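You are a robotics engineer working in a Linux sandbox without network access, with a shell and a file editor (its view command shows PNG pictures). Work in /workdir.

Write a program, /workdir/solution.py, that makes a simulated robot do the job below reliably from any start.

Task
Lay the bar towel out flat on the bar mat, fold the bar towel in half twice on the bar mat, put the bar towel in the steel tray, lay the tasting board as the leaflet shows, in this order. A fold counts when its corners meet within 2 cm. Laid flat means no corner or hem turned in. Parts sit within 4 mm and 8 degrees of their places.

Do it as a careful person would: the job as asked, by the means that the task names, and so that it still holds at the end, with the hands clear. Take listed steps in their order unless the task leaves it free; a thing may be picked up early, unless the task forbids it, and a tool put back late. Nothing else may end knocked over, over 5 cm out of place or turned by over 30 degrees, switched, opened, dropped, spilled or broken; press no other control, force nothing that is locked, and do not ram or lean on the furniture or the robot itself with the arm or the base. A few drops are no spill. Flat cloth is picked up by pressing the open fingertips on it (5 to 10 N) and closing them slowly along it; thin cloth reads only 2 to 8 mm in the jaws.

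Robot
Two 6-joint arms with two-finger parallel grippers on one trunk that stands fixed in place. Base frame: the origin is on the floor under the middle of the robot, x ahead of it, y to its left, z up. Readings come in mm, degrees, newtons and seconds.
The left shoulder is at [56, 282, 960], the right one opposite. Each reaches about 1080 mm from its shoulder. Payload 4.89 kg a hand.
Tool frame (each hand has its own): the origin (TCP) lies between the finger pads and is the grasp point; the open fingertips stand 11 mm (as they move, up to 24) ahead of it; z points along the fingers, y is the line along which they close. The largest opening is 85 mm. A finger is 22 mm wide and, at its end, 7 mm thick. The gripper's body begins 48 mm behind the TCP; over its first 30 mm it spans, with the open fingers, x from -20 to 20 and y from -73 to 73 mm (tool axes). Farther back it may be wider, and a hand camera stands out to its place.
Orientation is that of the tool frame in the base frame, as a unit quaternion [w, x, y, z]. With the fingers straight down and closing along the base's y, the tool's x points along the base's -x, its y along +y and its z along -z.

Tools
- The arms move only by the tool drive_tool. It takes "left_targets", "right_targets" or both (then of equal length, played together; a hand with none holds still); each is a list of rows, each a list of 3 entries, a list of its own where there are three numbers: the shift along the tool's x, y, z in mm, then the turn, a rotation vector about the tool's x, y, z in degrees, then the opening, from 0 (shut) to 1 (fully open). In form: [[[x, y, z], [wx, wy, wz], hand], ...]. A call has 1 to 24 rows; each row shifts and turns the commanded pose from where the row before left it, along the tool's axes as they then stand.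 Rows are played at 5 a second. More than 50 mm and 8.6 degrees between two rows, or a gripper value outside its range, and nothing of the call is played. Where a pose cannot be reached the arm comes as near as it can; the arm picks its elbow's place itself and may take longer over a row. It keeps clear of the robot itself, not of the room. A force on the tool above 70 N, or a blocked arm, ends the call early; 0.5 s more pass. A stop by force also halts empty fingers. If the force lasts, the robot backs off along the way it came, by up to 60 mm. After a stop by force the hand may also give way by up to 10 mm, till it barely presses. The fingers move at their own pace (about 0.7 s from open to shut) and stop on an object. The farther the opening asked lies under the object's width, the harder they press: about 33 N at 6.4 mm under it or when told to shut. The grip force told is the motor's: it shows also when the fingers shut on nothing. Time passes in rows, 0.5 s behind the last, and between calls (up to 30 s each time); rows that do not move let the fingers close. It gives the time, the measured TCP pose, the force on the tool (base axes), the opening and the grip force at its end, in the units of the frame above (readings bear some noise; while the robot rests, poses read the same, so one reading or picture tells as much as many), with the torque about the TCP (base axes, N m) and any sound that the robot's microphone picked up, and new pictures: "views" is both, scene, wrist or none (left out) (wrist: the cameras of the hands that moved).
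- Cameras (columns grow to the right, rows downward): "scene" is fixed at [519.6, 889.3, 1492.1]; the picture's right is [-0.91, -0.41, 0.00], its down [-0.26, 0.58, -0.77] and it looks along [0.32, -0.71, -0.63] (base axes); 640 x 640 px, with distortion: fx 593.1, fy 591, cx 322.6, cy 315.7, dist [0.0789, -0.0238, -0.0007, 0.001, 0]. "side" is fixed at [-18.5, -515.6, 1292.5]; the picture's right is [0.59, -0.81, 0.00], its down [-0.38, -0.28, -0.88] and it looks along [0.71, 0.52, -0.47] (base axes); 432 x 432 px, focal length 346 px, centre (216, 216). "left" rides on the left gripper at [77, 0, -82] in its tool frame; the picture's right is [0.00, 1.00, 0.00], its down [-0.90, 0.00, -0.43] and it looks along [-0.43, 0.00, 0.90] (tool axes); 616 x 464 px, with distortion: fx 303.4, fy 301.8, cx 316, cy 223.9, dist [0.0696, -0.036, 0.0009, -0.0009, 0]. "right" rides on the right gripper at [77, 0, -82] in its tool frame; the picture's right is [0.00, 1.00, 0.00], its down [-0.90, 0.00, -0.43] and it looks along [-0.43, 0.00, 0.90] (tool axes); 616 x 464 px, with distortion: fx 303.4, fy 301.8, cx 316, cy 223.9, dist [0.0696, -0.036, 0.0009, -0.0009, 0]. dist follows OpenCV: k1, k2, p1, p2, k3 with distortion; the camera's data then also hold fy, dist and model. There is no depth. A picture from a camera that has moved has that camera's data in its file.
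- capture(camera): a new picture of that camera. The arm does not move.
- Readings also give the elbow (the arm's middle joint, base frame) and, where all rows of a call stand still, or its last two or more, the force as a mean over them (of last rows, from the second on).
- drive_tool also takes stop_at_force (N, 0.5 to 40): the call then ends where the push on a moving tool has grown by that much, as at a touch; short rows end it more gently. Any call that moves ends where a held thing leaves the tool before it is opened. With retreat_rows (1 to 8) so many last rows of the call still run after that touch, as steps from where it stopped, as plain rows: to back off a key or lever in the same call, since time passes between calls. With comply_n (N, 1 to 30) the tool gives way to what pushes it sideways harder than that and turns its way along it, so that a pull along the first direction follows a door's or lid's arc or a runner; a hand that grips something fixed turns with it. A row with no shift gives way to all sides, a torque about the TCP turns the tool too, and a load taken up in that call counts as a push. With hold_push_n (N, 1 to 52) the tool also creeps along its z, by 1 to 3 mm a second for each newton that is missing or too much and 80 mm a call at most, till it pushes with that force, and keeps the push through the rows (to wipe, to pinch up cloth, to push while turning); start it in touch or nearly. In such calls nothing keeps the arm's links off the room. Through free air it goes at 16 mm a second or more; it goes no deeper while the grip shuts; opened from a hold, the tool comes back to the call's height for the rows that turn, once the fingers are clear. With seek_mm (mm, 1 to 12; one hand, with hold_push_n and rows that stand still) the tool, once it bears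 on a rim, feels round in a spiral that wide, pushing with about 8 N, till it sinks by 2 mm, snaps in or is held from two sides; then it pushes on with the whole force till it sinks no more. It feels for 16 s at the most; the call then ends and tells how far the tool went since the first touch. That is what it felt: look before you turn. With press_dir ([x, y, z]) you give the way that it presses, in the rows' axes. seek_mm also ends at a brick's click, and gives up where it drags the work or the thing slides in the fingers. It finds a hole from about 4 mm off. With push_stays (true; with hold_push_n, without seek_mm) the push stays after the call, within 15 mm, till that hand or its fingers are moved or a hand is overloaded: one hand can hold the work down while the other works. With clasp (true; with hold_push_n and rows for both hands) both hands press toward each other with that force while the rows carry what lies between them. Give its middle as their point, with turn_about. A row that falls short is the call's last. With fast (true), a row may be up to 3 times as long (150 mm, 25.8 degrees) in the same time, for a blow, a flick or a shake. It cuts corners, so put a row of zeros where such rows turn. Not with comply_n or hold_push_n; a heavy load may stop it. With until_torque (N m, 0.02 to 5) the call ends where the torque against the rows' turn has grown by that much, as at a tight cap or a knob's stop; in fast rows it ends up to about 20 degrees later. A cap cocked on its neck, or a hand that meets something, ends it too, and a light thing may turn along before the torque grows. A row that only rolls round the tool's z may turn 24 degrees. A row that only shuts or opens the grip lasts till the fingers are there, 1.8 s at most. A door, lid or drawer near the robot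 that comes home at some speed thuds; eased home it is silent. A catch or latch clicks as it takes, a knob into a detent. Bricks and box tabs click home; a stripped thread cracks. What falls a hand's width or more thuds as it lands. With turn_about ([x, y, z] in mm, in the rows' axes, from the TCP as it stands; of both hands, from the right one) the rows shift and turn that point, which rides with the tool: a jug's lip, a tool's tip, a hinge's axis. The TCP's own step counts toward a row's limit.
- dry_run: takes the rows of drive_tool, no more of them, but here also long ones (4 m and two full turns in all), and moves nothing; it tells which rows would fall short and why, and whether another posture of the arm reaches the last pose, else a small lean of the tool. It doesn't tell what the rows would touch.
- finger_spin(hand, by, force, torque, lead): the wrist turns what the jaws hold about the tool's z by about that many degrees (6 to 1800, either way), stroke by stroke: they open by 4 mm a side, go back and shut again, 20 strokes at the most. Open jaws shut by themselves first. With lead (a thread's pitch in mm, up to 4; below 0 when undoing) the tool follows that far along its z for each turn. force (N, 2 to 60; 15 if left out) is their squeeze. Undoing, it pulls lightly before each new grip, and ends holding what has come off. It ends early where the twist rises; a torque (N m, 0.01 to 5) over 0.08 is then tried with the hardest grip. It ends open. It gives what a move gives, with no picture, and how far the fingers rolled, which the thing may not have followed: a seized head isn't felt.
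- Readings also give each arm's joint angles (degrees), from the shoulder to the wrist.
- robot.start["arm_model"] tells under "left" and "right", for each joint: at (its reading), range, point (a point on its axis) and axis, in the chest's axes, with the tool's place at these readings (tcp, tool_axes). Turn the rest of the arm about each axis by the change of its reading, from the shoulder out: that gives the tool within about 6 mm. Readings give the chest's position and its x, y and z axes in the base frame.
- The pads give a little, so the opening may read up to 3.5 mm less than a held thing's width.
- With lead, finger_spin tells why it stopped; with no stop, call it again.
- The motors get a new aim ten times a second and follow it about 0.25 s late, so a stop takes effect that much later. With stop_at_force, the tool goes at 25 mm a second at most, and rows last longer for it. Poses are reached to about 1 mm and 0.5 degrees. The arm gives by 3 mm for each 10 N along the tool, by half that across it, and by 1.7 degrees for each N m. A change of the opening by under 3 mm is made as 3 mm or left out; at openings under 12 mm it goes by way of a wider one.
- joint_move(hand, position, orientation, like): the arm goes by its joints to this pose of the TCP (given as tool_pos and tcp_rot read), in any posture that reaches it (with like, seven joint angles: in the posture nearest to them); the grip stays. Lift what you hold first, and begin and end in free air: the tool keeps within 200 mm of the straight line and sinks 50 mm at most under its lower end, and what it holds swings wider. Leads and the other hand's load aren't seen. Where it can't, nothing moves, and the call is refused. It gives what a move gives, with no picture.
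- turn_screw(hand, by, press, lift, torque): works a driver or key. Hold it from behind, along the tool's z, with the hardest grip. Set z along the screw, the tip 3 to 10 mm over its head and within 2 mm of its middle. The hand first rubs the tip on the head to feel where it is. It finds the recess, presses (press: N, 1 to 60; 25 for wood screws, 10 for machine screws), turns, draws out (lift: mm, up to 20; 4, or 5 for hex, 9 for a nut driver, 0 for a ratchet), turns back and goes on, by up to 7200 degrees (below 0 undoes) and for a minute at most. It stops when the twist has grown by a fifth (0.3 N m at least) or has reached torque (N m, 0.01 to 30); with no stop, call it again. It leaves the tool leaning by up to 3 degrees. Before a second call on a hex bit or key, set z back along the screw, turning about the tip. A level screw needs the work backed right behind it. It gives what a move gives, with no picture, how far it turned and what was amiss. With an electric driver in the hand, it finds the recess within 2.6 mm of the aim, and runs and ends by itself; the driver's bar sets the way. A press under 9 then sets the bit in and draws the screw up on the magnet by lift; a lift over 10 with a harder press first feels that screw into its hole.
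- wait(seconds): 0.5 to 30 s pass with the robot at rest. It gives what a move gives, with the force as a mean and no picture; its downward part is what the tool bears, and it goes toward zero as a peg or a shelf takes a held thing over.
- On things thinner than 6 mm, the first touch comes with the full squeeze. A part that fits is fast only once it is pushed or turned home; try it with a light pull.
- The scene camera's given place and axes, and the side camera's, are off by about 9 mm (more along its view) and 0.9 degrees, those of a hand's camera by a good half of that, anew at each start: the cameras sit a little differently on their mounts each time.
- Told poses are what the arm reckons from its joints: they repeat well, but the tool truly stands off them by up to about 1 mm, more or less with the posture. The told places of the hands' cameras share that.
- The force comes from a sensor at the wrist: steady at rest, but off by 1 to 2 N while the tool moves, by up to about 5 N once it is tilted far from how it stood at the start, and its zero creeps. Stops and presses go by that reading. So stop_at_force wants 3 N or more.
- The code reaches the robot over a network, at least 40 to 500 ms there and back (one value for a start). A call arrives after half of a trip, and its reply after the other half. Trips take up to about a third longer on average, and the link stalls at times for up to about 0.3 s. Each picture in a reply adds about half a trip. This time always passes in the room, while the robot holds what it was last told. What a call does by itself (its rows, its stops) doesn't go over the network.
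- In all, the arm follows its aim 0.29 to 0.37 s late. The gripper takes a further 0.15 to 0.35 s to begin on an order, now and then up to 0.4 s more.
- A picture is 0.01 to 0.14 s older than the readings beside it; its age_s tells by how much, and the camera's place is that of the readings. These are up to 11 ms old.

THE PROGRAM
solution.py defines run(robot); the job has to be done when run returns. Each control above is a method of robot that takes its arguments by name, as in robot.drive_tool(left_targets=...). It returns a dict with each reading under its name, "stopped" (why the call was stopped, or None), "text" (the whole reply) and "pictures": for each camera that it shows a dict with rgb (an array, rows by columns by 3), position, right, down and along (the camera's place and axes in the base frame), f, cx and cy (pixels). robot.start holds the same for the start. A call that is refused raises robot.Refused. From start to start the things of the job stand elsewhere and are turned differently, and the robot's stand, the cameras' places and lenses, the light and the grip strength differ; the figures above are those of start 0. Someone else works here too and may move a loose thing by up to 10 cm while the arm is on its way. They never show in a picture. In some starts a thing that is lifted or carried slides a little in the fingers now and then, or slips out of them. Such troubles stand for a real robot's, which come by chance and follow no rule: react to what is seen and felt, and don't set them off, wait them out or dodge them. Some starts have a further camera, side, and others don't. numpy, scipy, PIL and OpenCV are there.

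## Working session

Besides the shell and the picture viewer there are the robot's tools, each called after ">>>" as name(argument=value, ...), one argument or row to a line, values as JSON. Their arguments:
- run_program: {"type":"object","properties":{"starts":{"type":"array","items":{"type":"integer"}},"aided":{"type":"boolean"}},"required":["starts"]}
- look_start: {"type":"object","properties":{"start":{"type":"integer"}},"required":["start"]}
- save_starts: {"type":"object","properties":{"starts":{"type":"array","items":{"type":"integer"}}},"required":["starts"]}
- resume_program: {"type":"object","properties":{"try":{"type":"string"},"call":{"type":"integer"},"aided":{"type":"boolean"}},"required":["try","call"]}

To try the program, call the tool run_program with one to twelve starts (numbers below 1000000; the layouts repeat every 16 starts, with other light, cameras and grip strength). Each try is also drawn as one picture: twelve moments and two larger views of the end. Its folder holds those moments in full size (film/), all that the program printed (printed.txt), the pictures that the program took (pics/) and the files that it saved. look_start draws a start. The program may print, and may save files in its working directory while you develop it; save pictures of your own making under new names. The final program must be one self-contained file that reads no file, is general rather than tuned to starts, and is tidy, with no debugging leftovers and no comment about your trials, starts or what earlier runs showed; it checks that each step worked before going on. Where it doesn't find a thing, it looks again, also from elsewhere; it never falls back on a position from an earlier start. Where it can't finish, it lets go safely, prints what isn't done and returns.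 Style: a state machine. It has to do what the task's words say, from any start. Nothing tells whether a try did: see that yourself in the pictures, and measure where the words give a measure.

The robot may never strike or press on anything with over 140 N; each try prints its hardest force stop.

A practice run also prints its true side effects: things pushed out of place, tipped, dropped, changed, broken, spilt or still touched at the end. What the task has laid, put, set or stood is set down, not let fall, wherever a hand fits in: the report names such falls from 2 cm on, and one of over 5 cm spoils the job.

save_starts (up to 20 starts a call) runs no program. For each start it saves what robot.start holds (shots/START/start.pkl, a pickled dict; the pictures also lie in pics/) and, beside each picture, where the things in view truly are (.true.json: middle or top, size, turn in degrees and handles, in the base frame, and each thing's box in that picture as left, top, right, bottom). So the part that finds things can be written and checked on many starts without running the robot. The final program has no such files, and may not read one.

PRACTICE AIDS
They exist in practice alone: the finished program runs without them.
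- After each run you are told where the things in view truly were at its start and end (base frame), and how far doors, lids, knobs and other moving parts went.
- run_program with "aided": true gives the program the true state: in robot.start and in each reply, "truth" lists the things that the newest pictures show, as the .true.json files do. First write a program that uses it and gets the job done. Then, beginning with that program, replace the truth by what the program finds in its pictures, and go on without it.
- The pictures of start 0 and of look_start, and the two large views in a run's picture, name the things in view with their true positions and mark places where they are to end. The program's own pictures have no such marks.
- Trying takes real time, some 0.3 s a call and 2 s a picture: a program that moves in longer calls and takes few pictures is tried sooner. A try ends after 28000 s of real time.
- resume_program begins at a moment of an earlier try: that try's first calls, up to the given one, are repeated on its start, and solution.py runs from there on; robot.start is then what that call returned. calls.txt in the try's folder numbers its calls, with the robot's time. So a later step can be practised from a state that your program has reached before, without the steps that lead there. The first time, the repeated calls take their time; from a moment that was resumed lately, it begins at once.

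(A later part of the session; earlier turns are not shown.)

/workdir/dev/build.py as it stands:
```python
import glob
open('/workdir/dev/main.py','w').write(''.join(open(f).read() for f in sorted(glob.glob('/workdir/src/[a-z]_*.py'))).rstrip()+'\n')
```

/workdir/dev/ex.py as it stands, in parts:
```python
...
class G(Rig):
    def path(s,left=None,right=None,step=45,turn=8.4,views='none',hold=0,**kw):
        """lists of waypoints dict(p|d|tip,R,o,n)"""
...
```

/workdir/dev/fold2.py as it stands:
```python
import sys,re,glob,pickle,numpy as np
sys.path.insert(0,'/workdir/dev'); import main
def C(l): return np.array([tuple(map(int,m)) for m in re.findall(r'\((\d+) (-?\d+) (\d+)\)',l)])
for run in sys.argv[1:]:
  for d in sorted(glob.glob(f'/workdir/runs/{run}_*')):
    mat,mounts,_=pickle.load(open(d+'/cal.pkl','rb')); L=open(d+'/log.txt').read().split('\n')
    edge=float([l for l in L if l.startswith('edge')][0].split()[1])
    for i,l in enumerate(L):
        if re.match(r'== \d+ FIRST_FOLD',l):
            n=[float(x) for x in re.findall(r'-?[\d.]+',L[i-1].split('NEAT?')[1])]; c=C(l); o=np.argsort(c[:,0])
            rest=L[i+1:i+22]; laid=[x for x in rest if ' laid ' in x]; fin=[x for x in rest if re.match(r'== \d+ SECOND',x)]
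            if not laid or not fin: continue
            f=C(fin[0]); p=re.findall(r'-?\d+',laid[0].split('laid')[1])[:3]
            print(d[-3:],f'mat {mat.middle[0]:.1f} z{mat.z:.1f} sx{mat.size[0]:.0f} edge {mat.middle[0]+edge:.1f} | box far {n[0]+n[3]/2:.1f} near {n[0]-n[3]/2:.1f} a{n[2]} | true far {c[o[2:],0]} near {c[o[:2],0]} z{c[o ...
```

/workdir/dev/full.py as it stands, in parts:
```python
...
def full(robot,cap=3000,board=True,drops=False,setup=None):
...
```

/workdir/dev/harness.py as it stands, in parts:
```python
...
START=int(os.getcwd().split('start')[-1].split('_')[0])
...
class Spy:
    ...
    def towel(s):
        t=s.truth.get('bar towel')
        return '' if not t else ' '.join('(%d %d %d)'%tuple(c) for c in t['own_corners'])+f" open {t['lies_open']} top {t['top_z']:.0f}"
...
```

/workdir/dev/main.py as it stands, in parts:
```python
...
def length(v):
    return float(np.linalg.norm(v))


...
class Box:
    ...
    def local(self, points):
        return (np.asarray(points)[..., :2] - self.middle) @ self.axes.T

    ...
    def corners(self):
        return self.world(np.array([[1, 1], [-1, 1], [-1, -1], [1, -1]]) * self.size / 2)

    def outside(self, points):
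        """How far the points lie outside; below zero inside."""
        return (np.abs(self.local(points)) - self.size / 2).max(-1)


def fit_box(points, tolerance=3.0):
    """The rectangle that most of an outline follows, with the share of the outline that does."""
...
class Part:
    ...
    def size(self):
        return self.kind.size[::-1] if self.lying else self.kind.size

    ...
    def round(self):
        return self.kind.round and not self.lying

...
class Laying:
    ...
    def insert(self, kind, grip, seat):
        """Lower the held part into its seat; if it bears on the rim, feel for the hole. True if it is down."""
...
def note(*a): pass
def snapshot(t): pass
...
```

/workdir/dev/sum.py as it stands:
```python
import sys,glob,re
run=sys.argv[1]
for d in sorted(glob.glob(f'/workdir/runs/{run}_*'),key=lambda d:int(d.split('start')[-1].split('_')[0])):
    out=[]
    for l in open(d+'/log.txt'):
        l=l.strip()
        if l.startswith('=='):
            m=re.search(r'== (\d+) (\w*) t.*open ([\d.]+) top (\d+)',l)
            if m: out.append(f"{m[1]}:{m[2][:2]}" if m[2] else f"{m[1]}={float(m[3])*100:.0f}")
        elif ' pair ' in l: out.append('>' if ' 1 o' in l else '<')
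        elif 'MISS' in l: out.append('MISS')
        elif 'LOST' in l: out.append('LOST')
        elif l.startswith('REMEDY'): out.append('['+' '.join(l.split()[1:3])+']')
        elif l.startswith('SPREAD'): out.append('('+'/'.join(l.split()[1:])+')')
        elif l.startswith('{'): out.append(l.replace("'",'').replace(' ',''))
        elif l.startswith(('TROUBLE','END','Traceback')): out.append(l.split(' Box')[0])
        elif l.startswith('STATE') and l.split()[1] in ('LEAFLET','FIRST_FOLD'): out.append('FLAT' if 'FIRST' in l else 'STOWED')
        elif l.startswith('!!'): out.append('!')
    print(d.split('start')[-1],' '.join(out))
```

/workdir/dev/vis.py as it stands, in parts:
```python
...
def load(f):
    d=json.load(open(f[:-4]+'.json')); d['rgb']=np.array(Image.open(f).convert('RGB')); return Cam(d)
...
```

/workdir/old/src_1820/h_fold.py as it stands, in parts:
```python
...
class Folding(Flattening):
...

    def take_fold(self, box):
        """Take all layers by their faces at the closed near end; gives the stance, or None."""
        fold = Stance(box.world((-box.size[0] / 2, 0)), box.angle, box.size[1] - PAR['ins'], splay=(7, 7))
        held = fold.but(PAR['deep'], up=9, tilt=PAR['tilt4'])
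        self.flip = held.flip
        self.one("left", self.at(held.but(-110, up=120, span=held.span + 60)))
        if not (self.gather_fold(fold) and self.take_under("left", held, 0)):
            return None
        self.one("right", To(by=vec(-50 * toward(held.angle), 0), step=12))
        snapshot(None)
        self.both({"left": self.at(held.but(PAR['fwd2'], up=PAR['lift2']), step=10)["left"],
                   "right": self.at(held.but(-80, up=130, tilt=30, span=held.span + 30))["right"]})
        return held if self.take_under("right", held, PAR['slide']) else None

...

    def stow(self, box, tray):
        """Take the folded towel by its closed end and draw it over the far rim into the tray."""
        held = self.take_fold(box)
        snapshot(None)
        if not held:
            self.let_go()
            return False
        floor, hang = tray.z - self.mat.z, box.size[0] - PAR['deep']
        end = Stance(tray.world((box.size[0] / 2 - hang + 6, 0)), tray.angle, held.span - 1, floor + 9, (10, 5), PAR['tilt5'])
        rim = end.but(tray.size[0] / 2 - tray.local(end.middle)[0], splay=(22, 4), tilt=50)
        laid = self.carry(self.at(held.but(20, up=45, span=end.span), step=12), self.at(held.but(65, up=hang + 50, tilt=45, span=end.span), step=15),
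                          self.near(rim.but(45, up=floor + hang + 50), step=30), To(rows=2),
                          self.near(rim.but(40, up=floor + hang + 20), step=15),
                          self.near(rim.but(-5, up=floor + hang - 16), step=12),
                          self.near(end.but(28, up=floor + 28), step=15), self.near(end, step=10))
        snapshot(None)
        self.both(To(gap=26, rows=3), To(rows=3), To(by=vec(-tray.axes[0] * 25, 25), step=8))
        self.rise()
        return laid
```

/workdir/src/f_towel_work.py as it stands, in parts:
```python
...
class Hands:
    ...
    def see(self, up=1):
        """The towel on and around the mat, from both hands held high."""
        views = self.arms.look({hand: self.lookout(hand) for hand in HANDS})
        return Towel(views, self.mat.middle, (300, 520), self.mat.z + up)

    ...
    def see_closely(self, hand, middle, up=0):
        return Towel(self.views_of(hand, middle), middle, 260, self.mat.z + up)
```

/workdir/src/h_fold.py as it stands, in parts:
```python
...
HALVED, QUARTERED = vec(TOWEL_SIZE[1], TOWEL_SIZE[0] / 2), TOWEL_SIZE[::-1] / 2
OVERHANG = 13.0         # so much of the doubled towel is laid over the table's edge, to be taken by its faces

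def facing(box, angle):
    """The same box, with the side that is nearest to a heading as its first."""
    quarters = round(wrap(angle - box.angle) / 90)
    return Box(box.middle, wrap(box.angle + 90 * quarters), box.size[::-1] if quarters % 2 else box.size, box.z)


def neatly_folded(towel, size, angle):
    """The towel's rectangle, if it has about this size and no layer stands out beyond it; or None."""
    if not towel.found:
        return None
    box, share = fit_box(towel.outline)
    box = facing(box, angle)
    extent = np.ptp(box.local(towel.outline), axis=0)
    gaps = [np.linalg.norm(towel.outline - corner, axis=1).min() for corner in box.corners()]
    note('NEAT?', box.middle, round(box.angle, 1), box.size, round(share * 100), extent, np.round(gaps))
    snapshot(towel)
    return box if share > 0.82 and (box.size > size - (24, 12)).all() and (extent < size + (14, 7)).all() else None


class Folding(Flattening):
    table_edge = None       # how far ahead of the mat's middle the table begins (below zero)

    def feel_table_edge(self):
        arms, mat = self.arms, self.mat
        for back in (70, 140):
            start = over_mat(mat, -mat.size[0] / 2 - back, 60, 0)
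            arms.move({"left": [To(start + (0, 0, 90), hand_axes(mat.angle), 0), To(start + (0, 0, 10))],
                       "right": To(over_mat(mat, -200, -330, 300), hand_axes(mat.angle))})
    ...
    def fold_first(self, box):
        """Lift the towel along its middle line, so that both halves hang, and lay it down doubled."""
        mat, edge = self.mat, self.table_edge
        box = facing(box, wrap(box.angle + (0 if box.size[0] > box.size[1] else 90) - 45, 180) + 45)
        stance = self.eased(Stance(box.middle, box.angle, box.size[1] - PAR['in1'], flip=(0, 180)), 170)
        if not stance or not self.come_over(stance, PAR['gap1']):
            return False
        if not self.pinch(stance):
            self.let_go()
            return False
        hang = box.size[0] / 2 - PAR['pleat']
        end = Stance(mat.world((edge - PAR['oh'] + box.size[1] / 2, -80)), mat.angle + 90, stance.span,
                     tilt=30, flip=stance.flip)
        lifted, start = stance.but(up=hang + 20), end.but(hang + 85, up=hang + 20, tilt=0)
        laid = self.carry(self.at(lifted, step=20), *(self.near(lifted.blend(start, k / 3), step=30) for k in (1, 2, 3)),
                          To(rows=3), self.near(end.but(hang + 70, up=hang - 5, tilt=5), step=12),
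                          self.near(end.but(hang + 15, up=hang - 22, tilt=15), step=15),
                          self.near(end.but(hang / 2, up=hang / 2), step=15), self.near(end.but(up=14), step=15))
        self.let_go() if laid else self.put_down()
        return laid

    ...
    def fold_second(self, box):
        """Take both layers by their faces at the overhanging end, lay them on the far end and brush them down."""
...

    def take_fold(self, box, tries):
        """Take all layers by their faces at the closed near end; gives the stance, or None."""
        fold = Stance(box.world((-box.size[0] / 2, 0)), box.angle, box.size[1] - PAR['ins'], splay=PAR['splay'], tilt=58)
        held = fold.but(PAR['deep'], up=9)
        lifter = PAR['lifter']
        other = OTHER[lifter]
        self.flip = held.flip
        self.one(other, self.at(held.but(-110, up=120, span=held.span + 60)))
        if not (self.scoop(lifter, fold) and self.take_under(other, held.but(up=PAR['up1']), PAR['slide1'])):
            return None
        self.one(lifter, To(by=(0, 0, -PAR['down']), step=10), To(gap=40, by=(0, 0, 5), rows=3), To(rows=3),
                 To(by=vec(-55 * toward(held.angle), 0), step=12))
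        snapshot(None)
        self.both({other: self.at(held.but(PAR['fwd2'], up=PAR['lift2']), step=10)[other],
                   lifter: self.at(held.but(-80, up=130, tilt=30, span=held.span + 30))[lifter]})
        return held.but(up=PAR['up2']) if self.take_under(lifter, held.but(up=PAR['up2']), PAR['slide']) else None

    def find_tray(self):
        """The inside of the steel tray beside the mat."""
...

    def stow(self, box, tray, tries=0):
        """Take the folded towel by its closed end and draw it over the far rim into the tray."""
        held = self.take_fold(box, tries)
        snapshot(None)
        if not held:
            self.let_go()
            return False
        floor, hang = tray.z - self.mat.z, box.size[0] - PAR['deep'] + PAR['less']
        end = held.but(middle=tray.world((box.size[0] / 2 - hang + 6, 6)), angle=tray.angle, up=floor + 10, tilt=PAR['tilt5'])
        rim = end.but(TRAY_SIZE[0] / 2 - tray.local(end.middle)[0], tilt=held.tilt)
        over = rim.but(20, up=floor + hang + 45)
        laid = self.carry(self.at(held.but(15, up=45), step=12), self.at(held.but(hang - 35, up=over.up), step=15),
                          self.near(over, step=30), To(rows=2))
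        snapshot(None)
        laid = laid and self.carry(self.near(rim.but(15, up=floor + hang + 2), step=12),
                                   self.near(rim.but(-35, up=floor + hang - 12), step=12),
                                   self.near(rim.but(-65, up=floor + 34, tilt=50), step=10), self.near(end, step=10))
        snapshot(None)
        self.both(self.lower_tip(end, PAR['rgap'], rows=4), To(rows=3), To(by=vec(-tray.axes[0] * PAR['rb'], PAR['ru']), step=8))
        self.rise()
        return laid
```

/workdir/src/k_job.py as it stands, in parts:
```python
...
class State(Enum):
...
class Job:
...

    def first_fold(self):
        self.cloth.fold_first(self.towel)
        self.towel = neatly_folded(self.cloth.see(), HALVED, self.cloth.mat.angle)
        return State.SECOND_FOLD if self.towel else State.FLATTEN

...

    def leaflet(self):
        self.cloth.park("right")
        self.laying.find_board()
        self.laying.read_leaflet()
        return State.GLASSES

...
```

```bash
cd /workdir; python3 - <<'E'
p='src/h_fold.py'; s=open(p).read()
old=s[s.index("def neatly_folded"):s.index("class Folding")]
new='''def neatly_folded(towel, size, angle, leeway=0):
    """The towel's rectangle, if it has about this size and no layer stands out beyond it; or None."""
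    if not towel.found:
        return None
    box, share = fit_box(towel.outline)
    box = facing(box, angle)
    ahead, aside = box.local(towel.outline).T
    longest = max(np.ptp(ahead[side * aside > side * np.median(aside)]) for side in (1, -1))
    gap = np.linalg.norm(towel.outline - box.corners()[0], axis=1).min()
    note('NEAT?', box.middle, round(box.angle, 1), box.size, round(share * 100), round(longest, 1), round(np.ptp(aside), 1), round(gap, 1))
    snapshot(towel)
    excess = max(longest - size[0] - 4, np.ptp(aside) - size[1] - 7, *(size - box.size - (14, 8)), gap - 8.5, 90 - 100 * share)
    return box if excess < leeway else None


'''
s=s.replace(old,new)
s=s.replace('OVERHANG = 13.0         # so much','OVERHANG = 24.0         # so much').replace("PAR['oh']","OVERHANG")
s=s.replace("def take_fold(self, box, tries)","def take_fold(self, box)").replace("def stow(self, box, tray, tries=0)","def stow(self, box, tray)").replace("self.take_fold(box, tries)","self.take_fold(box)")
open(p,'w').write(s)
p='src/f_towel_work.py'; s=open(p).read()
s=s.replace("over=-7","over=-4")
open(p,'w').write(s)
p='src/k_job.py'; s=open(p).read()
old=s[s.index("    def first_fold(self)"):s.index("    def leaflet(self)")]
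new='''    def folded(self, towel, size):
        """The folded towel's rectangle if it is neat, judged a little less strictly with each new try; or None."""
        return neatly_folded(towel, size, self.cloth.mat.angle, 0.6 * (self.visits[self.state] - 1))

    def first_fold(self):
        self.cloth.fold_first(self.towel)
        self.towel = self.folded(self.cloth.see(), HALVED)
        return State.SECOND_FOLD if self.towel else State.FLATTEN

    def second_fold(self):
        halved = self.towel
        self.cloth.fold_second(halved)
        self.towel = self.folded(self.cloth.see(10), QUARTERED)
        return State.STOW if self.towel and halved.outside(self.towel.corners()).max() < 10 else State.FLATTEN

    def stow(self):
        tray = self.cloth.find_tray()
        self.cloth.stow(self.towel, tray)
        stowed = self.folded(self.cloth.see_closely("right", tray.middle, 10), QUARTERED)
        if stowed and tray.outside(stowed.corners()).max() < 0:
            return State.LEAFLET
        self.towel = self.folded(self.cloth.see(10), QUARTERED)
        return State.STOW if self.towel and self.cloth.mat.outside(self.towel.corners()).max() < 0 else State.FLATTEN

'''
s=s.replace(old,new)
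open(p,'w').write(s)
E
python3 dev/build.py; python3 - <<'E'
import sys,glob,pickle,numpy as np
sys.path.insert(0,'/workdir/dev'); import main; from main import *
class T: found=True
rows=[]
for f in sorted(glob.glob('/workdir/runs/*/outline*.pkl')):
    st,o,t=pickle.load(open(f,'rb')); c=np.array(t['own_corners']); T.outline=o; L=[]
    main.note=lambda *a: L.append(a[4:])
    r=neatly_folded(T,HALVED if st=='FIRST_FOLD' else QUARTERED,0)
    rows.append((round(max(length(a-q) for a in c for q in c)),st[:4],r is not None,L[0]))
for r in sorted(rows): print(*r)
E
```

```text
7 SECO True (93, np.float64(129.1), np.float64(172.0), np.float64(3.6))
7 STOW True (100, np.float64(127.2), np.float64(168.0), np.float64(3.0))
8 SECO True (96, np.float64(129.1), np.float64(171.0), np.float64(4.3))
8 STOW True (97, np.float64(131.3), np.float64(171.0), np.float64(3.0))
10 STOW True (97, np.float64(129.3), np.float64(171.1), np.float64(3.3))
11 SECO True (97, np.float64(127.2), np.float64(172.0), np.float64(3.2))
12 SECO True (97, np.float64(129.1), np.float64(171.2), np.float64(2.4))
13 STOW True (95, np.float64(130.3), np.float64(169.3), np.float64(2.2))
13 STOW True (97, np.float64(129.6), np.float64(168.4), np.float64(2.3))
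14 STOW True (95, np.float64(130.5), np.float64(168.2), np.float64(4.5))
15 SECO True (96, np.float64(126.7), np.float64(170.8), np.float64(4.1))
15 STOW True (96, np.float64(130.8), np.float64(171.1), np.float64(2.3))
16 STOW False (93, np.float64(134.1), np.float64(171.6), np.float64(7.4))
17 SECO True (96, np.float64(131.4), np.float64(170.2), np.float64(3.3))
17 STOW True (95, np.float64(131.2), np.float64(167.8), np.float64(0.5))
18 SECO False (94, np.float64(133.3), np.float64(169.4), np.float64(1.5))
18 SECO True (93, np.float64(131.5), np.float64(171.3), np.float64(5.9))
18 STOW False (91, np.float64(136.7), np.float64(171.1), np.float64(7.9))
18 STOW True (96, np.float64(130.9), np.float64(168.7), np.float64(1.1))
18 STOW True (97, np.float64(131.6), np.float64(170.2), np.float64(4.3))
20 STOW False (92, np.float64(136.3), np.float64(171.3), np.float64(1.3))
23 STOW False (91, np.float64(132.7), np.float64(170.0), np.float64(1.9))
24 STOW False (94, np.float64(136.8), np.float64(169.4), np.float64(3.8))
25 STOW False (92, np.float64(133.0), np.float64(171.9), np.float64(4.8))
25 STOW False (92, np.float64(137.3), np.float64(168.8), np.float64(5.2))
36 STOW False (73, np.float64(130.6), np.float64(171.8), np.float64(6.4))
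36 STOW False (79, np.float64(129.9), np.float64(170.0), np.float64(10.7))
39 STOW False (88, np.float64(142.1), np.float64(165.8), np.float64(1.3))
39 STOW False (89, np.float64(131.2), np.float64(175.1), np.float64(2.2))
251 FIRS True (98, np.float64(251.7), np.float64(172.3), np.float64(4.6))
253 FIRS False (87, np.float64(259.0), np.float64(172.1), np.float64(2.3))
253 FIRS True (94, np.float64(251.7), np.float64(170.9), np.float64(3.7))
254 FIRS True (97, np.float64(251.7), np.float64(171.6), np.float64(0.7))
254 FIRS True (97, np.float64(256.7), np.float64(170.2), np.float64(2.8))
255 FIRS True (98, np.float64(253.0), np.float64(169.4), np.float64(3.5))
256 FIRS True (97, np.float64(253.2), np.float64(169.4), np.float64(4.7))
257 FIRS True (97, np.float64(256.7), np.float64(169.2), np.float64(3.0))
```

```bash
cd /workdir; cat > solution.py <<'E'
import sys
sys.path.insert(0,'/workdir/dev')
from full import *
def run(robot): full(robot,cap=2000,board=True,drops=START%4==0)
E
cp solution.py dev/batch.py
```

```text
(no output)
```

>>> run_program(
  starts=[168,169,170,171,172,173,174,175,176,177,178,179],
  aided=true,
)

```text
start 168: the program ran to its end; ended at 934 s after 346 calls; force stops 0; side effects: none; picture: runs/066_start168/film.png
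truly, at the start (base frame, mm): bar towel middle [945.0, -341.0, 761.0], its own corners [[885.0, -362.0, 741.0], [950.0, -431.0, 759.0], [985.0, -422.0, 744.0], [872.0, -274.0, 741.0]], 20% lying open; bar mat top [800.0, -10.0, 744.0], turned -90.0 degrees; towel tray top [725.0, -375.0, 744.0], turned -90.0 degrees; yellow taster glass middle [902.0, 334.0, 776.0], turned -111.0 degrees; yellow name block middle [793.0, 395.0, 756.0], turned -84.0 degrees; red taster glass middle [935.0, 518.0, 776.0], turned -68.0 degrees; red name block middle [787.0, 236.0, 756.0], turned -101.0 degrees; black taster glass middle [944.0, 226.0, 776.0], turned -124.0 degrees; black name block middle [898.0, 432.0, 756.0], turned -110.0 degrees; blue taster glass middle [967.0, 418.0, 776.0], turned -104.0 degrees; blue name block middle [838.0, 288.0, 756.0], turned -87.0 degrees; steel tray middle [725.0, -375.0, 751.0], turned -90.0 degrees
truly, at the end (base frame, mm): bar towel middle [733.0, -367.0, 748.0], its own corners [[792.0, -292.0, 751.0], [798.0, -290.0, 745.0], [800.0, -288.0, 746.0], [797.0, -294.0, 749.0]], 27% lying open; bar mat top [800.0, -10.0, 744.0], turned -90.0 degrees; towel tray top [725.0, -375.0, 744.0], turned -90.0 degrees; yellow taster glass middle [718.0, 475.0, 786.0], turned 85.0 degrees; yellow name block middle [664.0, 473.0, 778.0], turned -89.0 degrees; red taster glass middle [720.0, 409.0, 786.0], turned -4.0 degrees; red name block middle [665.0, 406.0, 778.0], turned -88.0 degrees; black taster glass middle [722.0, 343.0, 786.0], turned -63.0 degrees; black name block middle [667.0, 340.0, 778.0], turned -88.0 degrees; blue taster glass middle [723.0, 275.0, 786.0], turned -34.0 degrees; blue name block middle [668.0, 275.0, 778.0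], turned -89.0 degrees; tasting board middle [702.0, 375.0, 755.0], turned -89.0 degrees; steel tray middle [725.0, -375.0, 751.0], turned -90.0 degrees

start 169: the program ran to its end; ended at 779 s after 269 calls; force stops 0; side effects: none; picture: runs/066_start169/film.png
truly, at the start (base frame, mm): bar towel middle [945.0, -341.0, 761.0], its own corners [[885.0, -362.0, 741.0], [950.0, -431.0, 759.0], [985.0, -422.0, 744.0], [872.0, -274.0, 741.0]], 20% lying open; bar mat top [800.0, -10.0, 744.0], turned -90.0 degrees; towel tray top [725.0, -375.0, 744.0], turned -90.0 degrees; yellow taster glass middle [965.0, 345.0, 776.0], turned -90.0 degrees; yellow name block middle [889.0, 340.0, 756.0], turned -70.0 degrees; red taster glass middle [944.0, 523.0, 776.0], turned -81.0 degrees; red name block middle [803.0, 252.0, 756.0], turned -75.0 degrees; black taster glass middle [879.0, 237.0, 776.0], turned -52.0 degrees; black name block middle [890.0, 406.0, 756.0], turned -126.0 degrees; blue taster glass middle [970.0, 414.0, 776.0], turned -100.0 degrees; blue name block middle [818.0, 314.0, 756.0], turned -124.0 degrees; steel tray middle [725.0, -375.0, 751.0], turned -90.0 degrees
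truly, at the end (base frame, mm): bar towel middle [865.0, -35.0, 750.0], its own corners [[896.0, -231.0, 744.0], [799.0, -113.0, 745.0], [922.0, 162.0, 745.0], [726.0, 18.0, 754.0]], 54% lying open; bar mat top [800.0, -10.0, 744.0], turned -90.0 degrees; towel tray top [725.0, -375.0, 744.0], turned -90.0 degrees; yellow taster glass middle [965.0, 345.0, 776.0], turned -90.0 degrees; yellow name block middle [889.0, 340.0, 756.0], turned -70.0 degrees; red taster glass middle [944.0, 523.0, 776.0], turned -81.0 degrees; red name block middle [803.0, 252.0, 756.0], turned -75.0 degrees; black taster glass middle [879.0, 237.0, 776.0], turned -52.0 degrees; black name block middle [890.0, 406.0, 756.0], turned -126.0 degrees; blue taster glass middle [970.0, 414.0, 776.0], turned -100.0 degrees; blue name block middle [818.0, 314.0, 756.0], turned -124.0 degrees

start 170: the program ran to its end; ended at 1041 s after 351 calls; force stops 0; side effects: none; picture: runs/066_start170/film.png
truly, at the start (base frame, mm): bar towel middle [945.0, -341.0, 761.0], its own corners [[885.0, -362.0, 741.0], [950.0, -431.0, 759.0], [985.0, -422.0, 744.0], [872.0, -274.0, 741.0]], 20% lying open; bar mat top [800.0, -10.0, 744.0], turned -90.0 degrees; towel tray top [725.0, -375.0, 744.0], turned -90.0 degrees; yellow taster glass middle [900.0, 346.0, 776.0], turned -101.0 degrees; yellow name block middle [801.0, 421.0, 756.0], turned -84.0 degrees; red taster glass middle [908.0, 506.0, 776.0], turned -63.0 degrees; red name block middle [789.0, 228.0, 756.0], turned -92.0 degrees; black taster glass middle [902.0, 275.0, 776.0], turned -85.0 degrees; black name block middle [835.0, 509.0, 756.0], turned -66.0 degrees; blue taster glass middle [881.0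, 413.0, 776.0], turned -88.0 degrees; blue name block middle [801.0, 350.0, 756.0], turned -64.0 degrees; steel tray middle [725.0, -375.0, 751.0], turned -90.0 degrees
truly, at the end (base frame, mm): bar towel middle [736.0, -368.0, 748.0], its own corners [[794.0, -290.0, 753.0], [802.0, -289.0, 746.0], [801.0, -288.0, 745.0], [790.0, -293.0, 760.0]], 27% lying open; bar mat top [800.0, -10.0, 744.0], turned -90.0 degrees; towel tray top [725.0, -375.0, 744.0], turned -90.0 degrees; yellow taster glass middle [723.0, 469.0, 786.0], turned 16.0 degrees; yellow name block middle [669.0, 469.0, 778.0], turned -91.0 degrees; red taster glass middle [724.0, 404.0, 786.0], turned 7.0 degrees; red name block middle [668.0, 404.0, 778.0], turned -90.0 degrees; black taster glass middle [723.0, 337.0, 786.0], turned -15.0 degrees; black name block middle [669.0, 337.0, 778.0], turned -89.0 degrees; blue taster glass middle [723.0, 272.0, 786.0], turned -18.0 degrees; blue name block middle [669.0, 271.0, 778.0], turned -90.0 degrees; tasting board middle [705.0, 370.0, 755.0], turned -90.0 degrees; steel tray middle [725.0, -375.0, 751.0], turned -90.0 degrees; leaflet middle [1085.0, 371.0, 873.0], turned -84.0 degrees

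start 171: the program ran to its end; ended at 687 s after 216 calls; force stops 0; side effects: none; picture: runs/066_start171/film.png
truly, at the start (base frame, mm): bar towel middle [945.0, -341.0, 761.0], its own corners [[885.0, -362.0, 741.0], [950.0, -431.0, 759.0], [985.0, -422.0, 744.0], [872.0, -274.0, 741.0]], 20% lying open; bar mat top [800.0, -10.0, 744.0], turned -90.0 degrees; towel tray top [725.0, -375.0, 744.0], turned -90.0 degrees; yellow taster glass middle [890.0, 323.0, 776.0], turned -86.0 degrees; yellow name block middle [952.0, 323.0, 756.0], turned -68.0 degrees; red taster glass middle [838.0, 567.0, 776.0], turned -100.0 degrees; red name block middle [809.0, 259.0, 756.0], turned -129.0 degrees; black taster glass middle [875.0, 251.0, 776.0], turned -87.0 degrees; black name block middle [826.0, 446.0, 756.0], turned -64.0 degrees; blue taster glass middle [918.0, 409.0, 776.0], turned -62.0 degrees; blue name block middle [930.0, 240.0, 756.0], turned -91.0 degrees; tasting board middle [705.0, 370.0, 755.0], turned -90.0 degrees; steel tray middle [725.0, -375.0, 751.0], turned -90.0 degrees
truly, at the end (base frame, mm): bar towel middle [878.0, -46.0, 750.0], its own corners [[993.0, 90.0, 742.0], [756.0, 96.0, 760.0], [794.0, -48.0, 755.0], [980.0, -128.0, 765.0]], 63% lying open; bar mat top [800.0, -10.0, 744.0], turned -90.0 degrees; towel tray top [725.0, -375.0, 744.0], turned -90.0 degrees; yellow taster glass middle [890.0, 323.0, 776.0], turned -86.0 degrees; yellow name block middle [952.0, 323.0, 756.0], turned -68.0 degrees; red taster glass middle [838.0, 567.0, 776.0], turned -100.0 degrees; red name block middle [809.0, 259.0, 756.0], turned -129.0 degrees; black taster glass middle [875.0, 251.0, 776.0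], turned -87.0 degrees; black name block middle [826.0, 446.0, 756.0], turned -64.0 degrees; blue taster glass middle [918.0, 409.0, 776.0], turned -62.0 degrees; blue name block middle [930.0, 240.0, 756.0], turned -91.0 degrees

start 172: the program ran to its end; ended at 1476 s after 433 calls; force stops 1, the hardest at 70 N; side effects: none; picture: runs/066_start172/film.png
truly, at the start (base frame, mm): bar towel middle [945.0, -341.0, 761.0], its own corners [[885.0, -362.0, 741.0], [950.0, -431.0, 759.0], [985.0, -422.0, 744.0], [872.0, -274.0, 741.0]], 20% lying open; bar mat top [800.0, -10.0, 744.0], turned -90.0 degrees; towel tray top [725.0, -375.0, 744.0], turned -90.0 degrees; yellow taster glass middle [892.0, 340.0, 776.0], turned -98.0 degrees; yellow name block middle [812.0, 401.0, 756.0], turned -74.0 degrees; red taster glass middle [899.0, 512.0, 776.0], turned -95.0 degrees; red name block middle [799.0, 268.0, 756.0], turned -97.0 degrees; black taster glass middle [901.0, 228.0, 776.0], turned -100.0 degrees; black name block middle [821.0, 512.0, 756.0], turned -83.0 degrees; blue taster glass middle [916.0, 428.0, 776.0], turned -101.0 degrees; blue name block middle [801.0, 337.0, 756.0], turned -89.0 degrees; steel tray middle [725.0, -375.0, 751.0], turned -90.0 degrees
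truly, at the end (base frame, mm): bar towel middle [733.0, -366.0, 748.0], its own corners [[787.0, -289.0, 755.0], [796.0, -284.0, 745.0], [793.0, -285.0, 752.0], [793.0, -289.0, 752.0]], 27% lying open; bar mat top [800.0, -10.0, 744.0], turned -90.0 degrees; towel tray top [725.0, -375.0, 744.0], turned -90.0 degrees; yellow taster glass middle [723.0, 469.0, 786.0], turned -31.0 degrees; yellow name block middle [669.0, 467.0, 778.0], turned -90.0 degrees; red taster glass middle [724.0, 403.0, 786.0], turned -5.0 degrees; red name block middle [668.0, 401.0, 778.0], turned -90.0 degrees; black taster glass middle [723.0, 336.0, 786.0], turned 109.0 degrees; black name block middle [725.0, 94.0, 750.0], turned -180.0 degrees; blue taster glass middle [723.0, 270.0, 786.0], turned -35.0 degrees; blue name block middle [669.0, 270.0, 778.0], turned -89.0 degrees; tasting board middle [705.0, 369.0, 755.0], turned -90.0 degrees; steel tray middle [725.0, -375.0, 751.0], turned -90.0 degrees

start 173: the program ran to its end; ended at 830 s after 308 calls; force stops 0; side effects: none; picture: runs/066_start173/film.png
truly, at the start (base frame, mm): bar towel middle [945.0, -341.0, 761.0], its own corners [[885.0, -362.0, 741.0], [950.0, -431.0, 759.0], [985.0, -422.0, 744.0], [872.0, -274.0, 741.0]], 20% lying open; bar mat top [800.0, -10.0, 744.0], turned -90.0 degrees; towel tray top [725.0, -375.0, 744.0], turned -90.0 degrees; yellow taster glass middle [900.0, 335.0, 776.0], turned -126.0 degrees; yellow name block middle [820.0, 411.0, 756.0], turned -96.0 degrees; red taster glass middle [930.0, 533.0, 776.0], turned -77.0 degrees; red name block middle [791.0, 242.0, 756.0], turned -110.0 degrees; black taster glass middle [901.0, 232.0, 776.0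], turned -109.0 degrees; black name block middle [945.0, 445.0, 756.0], turned -102.0 degrees; blue taster glass middle [892.0, 411.0, 776.0], turned -95.0 degrees; blue name block middle [806.0, 337.0, 756.0], turned -87.0 degrees; steel tray middle [725.0, -375.0, 751.0], turned -90.0 degrees; tasting board middle [705.0, 370.0, 755.0], turned -90.0 degrees
truly, at the end (base frame, mm): bar towel middle [734.0, -367.0, 748.0], its own corners [[797.0, -288.0, 747.0], [795.0, -293.0, 756.0], [792.0, -290.0, 758.0], [797.0, -286.0, 745.0]], 27% lying open; bar mat top [800.0, -10.0, 744.0], turned -90.0 degrees; towel tray top [725.0, -375.0, 744.0], turned -90.0 degrees; yellow taster glass middle [724.0, 470.0, 786.0], turned -56.0 degrees; yellow name block middle [669.0, 469.0, 778.0], turned -90.0 degrees; red taster glass middle [723.0, 402.0, 786.0], turned -6.0 degrees; red name block middle [669.0, 403.0, 778.0], turned -90.0 degrees; black taster glass middle [724.0, 337.0, 786.0], turned -39.0 degrees; black name block middle [668.0, 336.0, 778.0], turned -90.0 degrees; blue taster glass middle [723.0, 272.0, 786.0], turned -25.0 degrees; blue name block middle [669.0, 271.0, 778.0], turned -91.0 degrees; tasting board middle [705.0, 370.0, 755.0], turned -90.0 degrees; steel tray middle [725.0, -375.0, 751.0], turned -90.0 degrees

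start 174: the program ran to its end; ended at 753 s after 241 calls; force stops 1, the hardest at 70 N; side effects: none; picture: runs/066_start174/film.png
truly, at the start (base frame, mm): bar towel middle [945.0, -341.0, 761.0], its own corners [[885.0, -362.0, 741.0], [950.0, -431.0, 759.0], [985.0, -422.0, 744.0], [872.0, -274.0, 741.0]], 20% lying open; bar mat top [800.0, -10.0, 744.0], turned -90.0 degrees; towel tray top [725.0, -375.0, 744.0], turned -90.0 degrees; yellow taster glass middle [914.0, 320.0, 776.0], turned -91.0 degrees; yellow name block middle [810.0, 396.0, 756.0], turned -79.0 degrees; red taster glass middle [912.0, 545.0, 776.0], turned -81.0 degrees; red name block middle [857.0, 290.0, 756.0], turned -104.0 degrees; black taster glass middle [921.0, 257.0, 776.0], turned -91.0 degrees; black name block middle [795.0, 516.0, 756.0], turned -79.0 degrees; blue taster glass middle [911.0, 400.0, 776.0], turned -94.0 degrees; blue name block middle [808.0, 289.0, 756.0], turned -110.0 degrees; steel tray middle [725.0, -375.0, 751.0], turned -90.0 degrees; tasting board middle [705.0, 370.0, 755.0], turned -90.0 degrees
truly, at the end (base frame, mm): bar towel middle [724.0, -32.0, 749.0], its own corners [[844.0, 135.0, 745.0], [624.0, 119.0, 755.0], [618.0, -199.0, 745.0], [845.0, -199.0, 745.0]], 85% lying open; bar mat top [800.0, -10.0, 744.0], turned -90.0 degrees; towel tray top [725.0, -375.0, 744.0], turned -90.0 degrees; yellow taster glass middle [914.0, 320.0, 776.0], turned -91.0 degrees; yellow name block middle [810.0, 396.0, 756.0], turned -79.0 degrees; red taster glass middle [912.0, 545.0, 776.0], turned -81.0 degrees; red name block middle [857.0, 290.0, 756.0], turned -104.0 degrees; black taster glass middle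 [921.0, 257.0, 776.0], turned -91.0 degrees; black name block middle [795.0, 516.0, 756.0], turned -79.0 degrees; blue taster glass middle [911.0, 400.0, 776.0], turned -94.0 degrees; blue name block middle [808.0, 289.0, 756.0], turned -110.0 degrees

start 175: the program ran to its end; ended at 722 s after 238 calls; force stops 0; side effects: none; picture: runs/066_start175/film.png
truly, at the start (base frame, mm): bar towel middle [945.0, -341.0, 761.0], its own corners [[885.0, -362.0, 741.0], [950.0, -431.0, 759.0], [985.0, -422.0, 744.0], [872.0, -274.0, 741.0]], 20% lying open; bar mat top [800.0, -10.0, 744.0], turned -90.0 degrees; towel tray top [725.0, -375.0, 744.0], turned -90.0 degrees; yellow taster glass middle [975.0, 332.0, 776.0], turned -84.0 degrees; yellow name block middle [953.0, 400.0, 756.0], turned -77.0 degrees; red taster glass middle [845.0, 563.0, 776.0], turned -105.0 degrees; red name block middle [809.0, 262.0, 756.0], turned -86.0 degrees; black taster glass middle [932.0, 251.0, 776.0], turned -113.0 degrees; black name block middle [798.0, 485.0, 756.0], turned -99.0 degrees; blue taster glass middle [881.0, 442.0, 776.0], turned -103.0 degrees; blue name block middle [873.0, 365.0, 756.0], turned -89.0 degrees; steel tray middle [725.0, -375.0, 751.0], turned -90.0 degrees
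truly, at the end (base frame, mm): bar towel middle [732.0, -367.0, 748.0], its own corners [[794.0, -285.0, 746.0], [793.0, -289.0, 756.0], [789.0, -287.0, 755.0], [789.0, -286.0, 745.0]], 27% lying open; bar mat top [800.0, -10.0, 744.0], turned -90.0 degrees; towel tray top [725.0, -375.0, 744.0], turned -90.0 degrees; yellow taster glass middle [721.0, 474.0, 786.0], turned -8.0 degrees; yellow name block middle [666.0, 473.0, 778.0], turned -89.0 degrees; red taster glass middle [721.0, 406.0, 786.0], turned -34.0 degrees; red name block middle [666.0, 406.0, 778.0], turned -89.0 degrees; black taster glass middle [722.0, 340.0, 786.0], turned -42.0 degrees; black name block middle [667.0, 341.0, 778.0], turned -89.0 degrees; blue taster glass middle [723.0, 275.0, 786.0], turned -32.0 degrees; blue name block middle [668.0, 274.0, 778.0], turned -89.0 degrees; tasting board middle [703.0, 373.0, 755.0], turned -89.0 degrees; steel tray middle [725.0, -375.0, 751.0], turned -90.0 degrees

start 176: the program ran to its end; ended at 754 s after 228 calls; force stops 0; side effects: none; picture: runs/066_start176/film.png
truly, at the start (base frame, mm): bar towel middle [945.0, -341.0, 761.0], its own corners [[885.0, -362.0, 741.0], [950.0, -431.0, 759.0], [985.0, -422.0, 744.0], [872.0, -274.0, 741.0]], 20% lying open; bar mat top [800.0, -10.0, 744.0], turned -90.0 degrees; towel tray top [725.0, -375.0, 744.0], turned -90.0 degrees; yellow taster glass middle [897.0, 330.0, 776.0], turned -69.0 degrees; yellow name block middle [850.0, 413.0, 756.0], turned -92.0 degrees; red taster glass middle [783.0, 565.0, 776.0], turned -75.0 degrees; red name block middle [839.0, 244.0, 756.0], turned -122.0 degrees; black taster glass middle [905.0, 250.0, 776.0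], turned -104.0 degrees; black name block middle [809.0, 465.0, 756.0], turned -112.0 degrees; blue taster glass middle [928.0, 400.0, 776.0], turned -86.0 degrees; blue name block middle [807.0, 364.0, 756.0], turned -97.0 degrees; tasting board middle [705.0, 370.0, 755.0], turned -90.0 degrees; steel tray middle [725.0, -375.0, 751.0], turned -90.0 degrees
truly, at the end (base frame, mm): bar towel middle [720.0, -29.0, 748.0], its own corners [[610.0, 132.0, 744.0], [841.0, 136.0, 745.0], [840.0, -196.0, 745.0], [598.0, -182.0, 749.0]], 87% lying open; bar mat top [800.0, -10.0, 744.0], turned -90.0 degrees; towel tray top [725.0, -375.0, 744.0], turned -90.0 degrees; yellow taster glass middle [897.0, 330.0, 776.0], turned -69.0 degrees; yellow name block middle [850.0, 413.0, 756.0], turned -92.0 degrees; red taster glass middle [783.0, 565.0, 776.0], turned -75.0 degrees; red name block middle [839.0, 244.0, 756.0], turned -122.0 degrees; black taster glass middle [905.0, 250.0, 776.0], turned -104.0 degrees; black name block middle [809.0, 465.0, 756.0], turned -112.0 degrees; blue taster glass middle [928.0, 400.0, 776.0], turned -86.0 degrees; blue name block middle [807.0, 364.0, 756.0], turned -97.0 degrees

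start 177: the program ran to its end; ended at 766 s after 248 calls; force stops 0; side effects: none; picture: runs/066_start177/film.png
truly, at the start (base frame, mm): bar towel middle [945.0, -341.0, 761.0], its own corners [[885.0, -362.0, 741.0], [950.0, -431.0, 759.0], [985.0, -422.0, 744.0], [872.0, -274.0, 741.0]], 20% lying open; bar mat top [800.0, -10.0, 744.0], turned -90.0 degrees; towel tray top [725.0, -375.0, 744.0], turned -90.0 degrees; yellow taster glass middle [930.0, 329.0, 776.0], turned -81.0 degrees; yellow name block middle [849.0, 390.0, 756.0], turned -112.0 degrees; red taster glass middle [944.0, 486.0, 776.0], turned -79.0 degrees; red name block middle [800.0, 247.0, 756.0], turned -99.0 degrees; black taster glass middle [954.0, 247.0, 776.0], turned -100.0 degrees; black name block middle [843.0, 460.0, 756.0], turned -49.0 degrees; blue taster glass middle [951.0, 413.0, 776.0], turned -109.0 degrees; blue name block middle [820.0, 312.0, 756.0], turned -109.0 degrees; steel tray middle [725.0, -375.0, 751.0], turned -90.0 degrees; tasting board middle [705.0, 370.0, 755.0], turned -90.0 degrees
truly, at the end (base frame, mm): bar towel middle [854.0, 5.0, 749.0], its own corners [[896.0, -203.0, 749.0], [723.0, -74.0, 750.0], [872.0, 186.0, 748.0], [770.0, 98.0, 754.0]], 53% lying open; bar mat top [800.0, -10.0, 744.0], turned -90.0 degrees; towel tray top [725.0, -375.0, 744.0], turned -90.0 degrees; yellow taster glass middle [930.0, 329.0, 776.0], turned -81.0 degrees; yellow name block middle [849.0, 390.0, 756.0], turned -112.0 degrees; red taster glass middle [944.0, 486.0, 776.0], turned -79.0 degrees; red name block middle [800.0, 247.0, 756.0], turned -99.0 degrees; black taster glass middle [954.0, 247.0, 776.0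], turned -100.0 degrees; black name block middle [843.0, 460.0, 756.0], turned -49.0 degrees; blue taster glass middle [951.0, 413.0, 776.0], turned -109.0 degrees; blue name block middle [820.0, 312.0, 756.0], turned -109.0 degrees

start 178: the program ran to its end; ended at 919 s after 301 calls; force stops 0; side effects: none; picture: runs/066_start178/film.png
truly, at the start (base frame, mm): bar towel middle [945.0, -341.0, 761.0], its own corners [[885.0, -362.0, 741.0], [950.0, -431.0, 759.0], [985.0, -422.0, 744.0], [872.0, -274.0, 741.0]], 20% lying open; bar mat top [800.0, -10.0, 744.0], turned -90.0 degrees; towel tray top [725.0, -375.0, 744.0], turned -90.0 degrees; yellow taster glass middle [902.0, 350.0, 776.0], turned -88.0 degrees; yellow name block middle [817.0, 400.0, 756.0], turned -75.0 degrees; red taster glass middle [800.0, 558.0, 776.0], turned -74.0 degrees; red name block middle [821.0, 246.0, 756.0], turned -89.0 degrees; black taster glass middle [891.0, 227.0, 776.0], turned -83.0 degrees; black name block middle [826.0, 482.0, 756.0], turned -92.0 degrees; blue taster glass middle [891.0, 470.0, 776.0], turned -103.0 degrees; blue name block middle [794.0, 323.0, 756.0], turned -101.0 degrees; tasting board middle [705.0, 370.0, 755.0], turned -90.0 degrees; steel tray middle [725.0, -375.0, 751.0], turned -90.0 degrees; leaflet middle [1085.0, 352.0, 873.0], turned -82.0 degrees
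truly, at the end (base frame, mm): bar towel middle [733.0, -366.0, 748.0], its own corners [[799.0, -287.0, 746.0], [797.0, -287.0, 748.0], [789.0, -287.0, 762.0], [789.0, -287.0, 745.0]], 27% lying open; bar mat top [800.0, -10.0, 744.0], turned -90.0 degrees; towel tray top [725.0, -375.0, 744.0], turned -90.0 degrees; yellow taster glass middle [723.0, 471.0, 786.0], turned -4.0 degrees; yellow name block middle [669.0, 469.0, 778.0], turned -90.0 degrees; red taster glass middle [723.0, 405.0, 786.0], turned -4.0 degrees; red name block middle [670.0, 404.0, 778.0], turned -90.0 degrees; black taster glass middle [724.0, 339.0, 786.0], turned -13.0 degrees; black name block middle [670.0, 338.0, 778.0], turned -90.0 degrees; blue taster glass middle [724.0, 273.0, 786.0], turned -32.0 degrees; blue name block middle [670.0, 272.0, 778.0], turned -90.0 degrees; tasting board middle [705.0, 371.0, 755.0], turned -90.0 degrees; steel tray middle [725.0, -375.0, 751.0], turned -90.0 degrees; leaflet middle [1085.0, 352.0, 873.0], turned -82.0 degrees

start 179: the program ran to its end; ended at 748 s after 261 calls; force stops 0; side effects: none; picture: runs/066_start179/film.png
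truly, at the start (base frame, mm): bar towel middle [945.0, -341.0, 761.0], its own corners [[885.0, -362.0, 741.0], [950.0, -431.0, 759.0], [985.0, -422.0, 744.0], [872.0, -274.0, 741.0]], 20% lying open; bar mat top [800.0, -10.0, 744.0], turned -90.0 degrees; towel tray top [725.0, -375.0, 744.0], turned -90.0 degrees; yellow taster glass middle [871.0, 341.0, 776.0], turned -93.0 degrees; yellow name block middle [929.0, 344.0, 756.0], turned -120.0 degrees; red taster glass middle [891.0, 544.0, 776.0], turned -57.0 degrees; red name block middle [821.0, 230.0, 756.0], turned -93.0 degrees; black taster glass middle [873.0, 248.0, 776.0], turned -84.0 degrees; black name block middle [822.0, 449.0, 756.0], turned -70.0 degrees; blue taster glass middle [908.0, 436.0, 776.0], turned -66.0 degrees; blue name block middle [804.0, 319.0, 756.0], turned -119.0 degrees; steel tray middle [725.0, -375.0, 751.0], turned -90.0 degrees; tasting board middle [705.0, 370.0, 755.0], turned -90.0 degrees
truly, at the end (base frame, mm): bar towel middle [734.0, -366.0, 748.0], its own corners [[796.0, -285.0, 746.0], [798.0, -289.0, 747.0], [793.0, -289.0, 752.0], [791.0, -286.0, 745.0]], 27% lying open; bar mat top [800.0, -10.0, 744.0], turned -90.0 degrees; towel tray top [725.0, -375.0, 744.0], turned -90.0 degrees; yellow taster glass middle [723.0, 469.0, 786.0], turned -22.0 degrees; yellow name block middle [668.0, 470.0, 778.0], turned -90.0 degrees; red taster glass middle [722.0, 405.0, 786.0], turned 13.0 degrees; red name block middle [667.0, 404.0, 778.0], turned -90.0 degrees; black taster glass middle [722.0, 337.0, 786.0], turned -8.0 degrees; black name block middle [667.0, 338.0, 778.0], turned -90.0 degrees; blue taster glass middle [722.0, 272.0, 786.0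], turned 4.0 degrees; blue name block middle [667.0, 271.0, 778.0], turned -91.0 degrees; tasting board middle [704.0, 371.0, 755.0], turned -90.0 degrees; steel tray middle [725.0, -375.0, 751.0], turned -90.0 degrees; leaflet middle [1081.0, 288.0, 873.0], turned -90.0 degrees
```

```bash
cd /workdir; python3 dev/sum.py 066 | cut -c1-250; python3 dev/fold2.py 066; python3 dev/bsum.py 066 | cut -c1-250
```

```text
168 0=20 1=34 < 2=37 > 3=66 < 4=82 > 5=81 > 6=83 7=100 < 8=90 9=95 > 10=92 11=98 > 12=91 13=99 < 14=86 15=100 FLAT 16:FI (2) ! 17:SE (4/9) 18:ST (9/10) STOWED ! ! ! ! ! END 934.3 2010
169 0=20 1=33 > MISS 2=32 > 3=68 < 4=69 > 5=94 6=96 < 7=88 8=97 > 9=86 10=100 > 11=85 12=100 > 13=92 14=97 < 15=85 16=100 < 17=92 > 18=91 19=100 < 20=86 21=97 > 22=87 23=100 > 24=91 25=97 < 26=85 27=98 < 28=92 29=94 30=37 > 31=54 TROUBLE time END 779
170 0=20 1=31 > 2=63 < 3=66 > ! ! 4=86 5=97 > ! 6=86 7=99 > 8=90 9=99 < 10=87 11=100 FLAT 12:FI (19) 13:SE (26/34) 14=26 < 15=41 > 16=47 < 17=93 18=100 > ! 19=85 20=100 FLAT 21:FI (6) 22:SE (4/15) 23:ST (13/19) STOWED ! ! END 1040.5 2378
171 0=20 1=37 > 2=46 < 3=66 > 4=77 5=91 < 6=89 7=99 FLAT 8:FI (26) 9=51 > 10=54 < 11=86 12=95 < 13=84 14=94 > 15=90 16=100 FLAT 17:FI (4) ! 18:SE (11/13) 19=27 < ! 20=36 > 21=37 < 22=57 > 23=63 TROUBLE time END 687.1 2028
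172 0=20 1=36 > 2=44 < 3=89 ! 4=99 > 5=85 6=100 FLAT 7:FI (3) ! 8:SE (6/13) 9=26 > ! ! 10=44 < 11=56 > 12=89 13=99 FLAT 14:FI (7) ! 15:SE (7/13) 16:ST (10/14) STOWED ! ! ! TROUBLE the black name block could not be seated END 1476.0 2794
173 0=20 1=39 < 2=43 > ! 3=58 < 4=70 > 5=92 6=100 FLAT 7:FI (4) 8:SE (4/14) 9:ST (7/14) STOWED ! ! TROUBLE the yellow name block could not be seated END 829.9 1739
174 0=20 1=37 > 2=46 < 3=52 < MISS 4=50 > 5=65 < 6=90 7=95 < 8=89 9=90 < 10=83 11=91 > 12=88 13=100 > 14=85 15=100 > 16=91 17=96 < 18=84 19=91 > 20=83 21=93 < 22=84 ! 23=100 < 24=91 > ! 25=91 26=98 < 27=85 TROUBLE time END 753.1 2018
175 0=20 1=34 < 2=45 > 3=52 < 4=89 5=94 < 6=89 7=100 FLAT 8:FI (3) 9:SE (6/13) 10:ST (5/12) STOWED ! ! ! ! END 721.9 1648
176 0=20 1=38 < 2=52 > 3=44 < 4=83 5=94 < 6=89 7=92 > 8=92 9=100 FLAT 10:FI (7) 11:SE (13/13) 12:ST (15/18) 13:ST (15/18) 14=27 15=22 < 16=39 > MISS 17=40 > ! ! 18=64 < 19=62 > ! ! 20=82 21=94 < 22=87 TROUBLE time END 753.9 2061
177 0=20 1=30 < 2=45 > 3=54 < 4=67 > 5=87 < 6=90 7=98 > 8=84 9=91 > 10=92 11=100 FLAT 12:FI (6) 13=52 > MISS 14=51 > 15=92 16=99 FLAT 17:FI (8) 18:SE (7/13) ! 19:ST (12/14) 20:ST (12/14) 21=26 22=25 > ! ! 23=58 < 24=51 > ! ! 25=61 > 26=53 TROUBLE tim
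178 0=20 1=39 < 2=50 > 3=73 > 4=72 < 5=79 > 6=82 > 7=87 8=96 > 9=85 10=100 FLAT 11:FI (8) 12:SE (11/22) 13:ST (10/19) STOWED ! END 918.7 2079
179 0=20 1=30 > 2=55 < 3=71 > 4=74 < 5=88 6=96 < 7=87 8=98 FLAT 9:FI (7) ! 10:SE (5/10) 11:ST (8/8) STOWED ! ! ! END 747.9 1666
168 mat 798.3 z743.4 sx366 edge 590.0 | box far 824.0 near 572.0 a-0.7 | true far [824 824] near [569 571] z[737 731] | laid 797 757 | top [825 822] bot [825 826] d -2
170 mat 799.8 z743.4 sx369 edge 590.0 | box far 820.5 near 573.5 a0.1 | true far [805 819] near [569 574] z[708 725] | laid 795 757 | top [818 822] bot [806 822] d 6
170 mat 799.8 z743.4 sx369 edge 590.0 | box far 822.5 near 571.5 a0.9 | true far [819 820] near [570 574] z[730 723] | laid 795 758 | top [823 819] bot [822 820] d 0
171 mat 800.4 z743.3 sx367 edge 589.2 | box far 822.5 near 571.5 a-0.0 | true far [816 819] near [565 569] z[733 726] | laid 796 759 | top [831 822] bot [828 820] d 2
172 mat 799.5 z743.4 sx367 edge 589.5 | box far 824.5 near 573.5 a-0.1 | true far [821 823] near [568 571] z[737 724] | laid 796 758 | top [828 827] bot [822 826] d 4
172 mat 799.5 z743.4 sx367 edge 589.5 | box far 823.5 near 572.5 a0.2 | true far [817 823] near [567 570] z[736 726] | laid 795 758 | top [826 820] bot [819 823] d 2
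173 mat 799.5 z743.8 sx367 edge 590.1 | box far 824.5 near 571.5 a0.2 | true far [823 824] near [571 573] z[726 733] | laid 796 757 | top [821 822] bot [824 824] d -2
175 mat 799.2 z743.1 sx370 edge 589.7 | box far 823.5 near 570.5 a0.2 | true far [819 822] near [569 572] z[730 734] | laid 795 757 | top [820 819] bot [820 824] d -2
176 mat 799.3 z743.9 sx367 edge 589.9 | box far 824.0 near 572.0 a0.0 | true far [818 824] near [563 569] z[743 728] | laid 796 759 | top [830 821] bot [819 824] d 4
177 mat 798.9 z743.8 sx368 edge 590.1 | box far 825.5 near 570.5 a0.4 | true far [818 825] near [569 571] z[731 734] | laid 797 757 | top [820 824] bot [821 825] d -1
178 mat 798.7 z743.7 sx367 edge 589.8 | box far 823.0 near 573.0 a0.6 | true far [819 821] near [566 574] z[747 723] | laid 795 759 | top [825 818] bot [820 829] d -3
179 mat 799.9 z744.0 sx369 edge 590.0 | box far 821.5 near 572.5 a0.2 | true far [818 820] near [564 571] z[743 723] | laid 795 758 | top [824 820] bot [819 823] d 1Traceback (most recent call last):
  File "/workdir/dev/bsum.py", line 19, in <module>
    elif w[0]=='check': out.append(f"{w[3][:3]}{w[2][0]}{''.join(w[4:7])}{w[7]}")
                                                                          ~^^^
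IndexError: list index out of range
```

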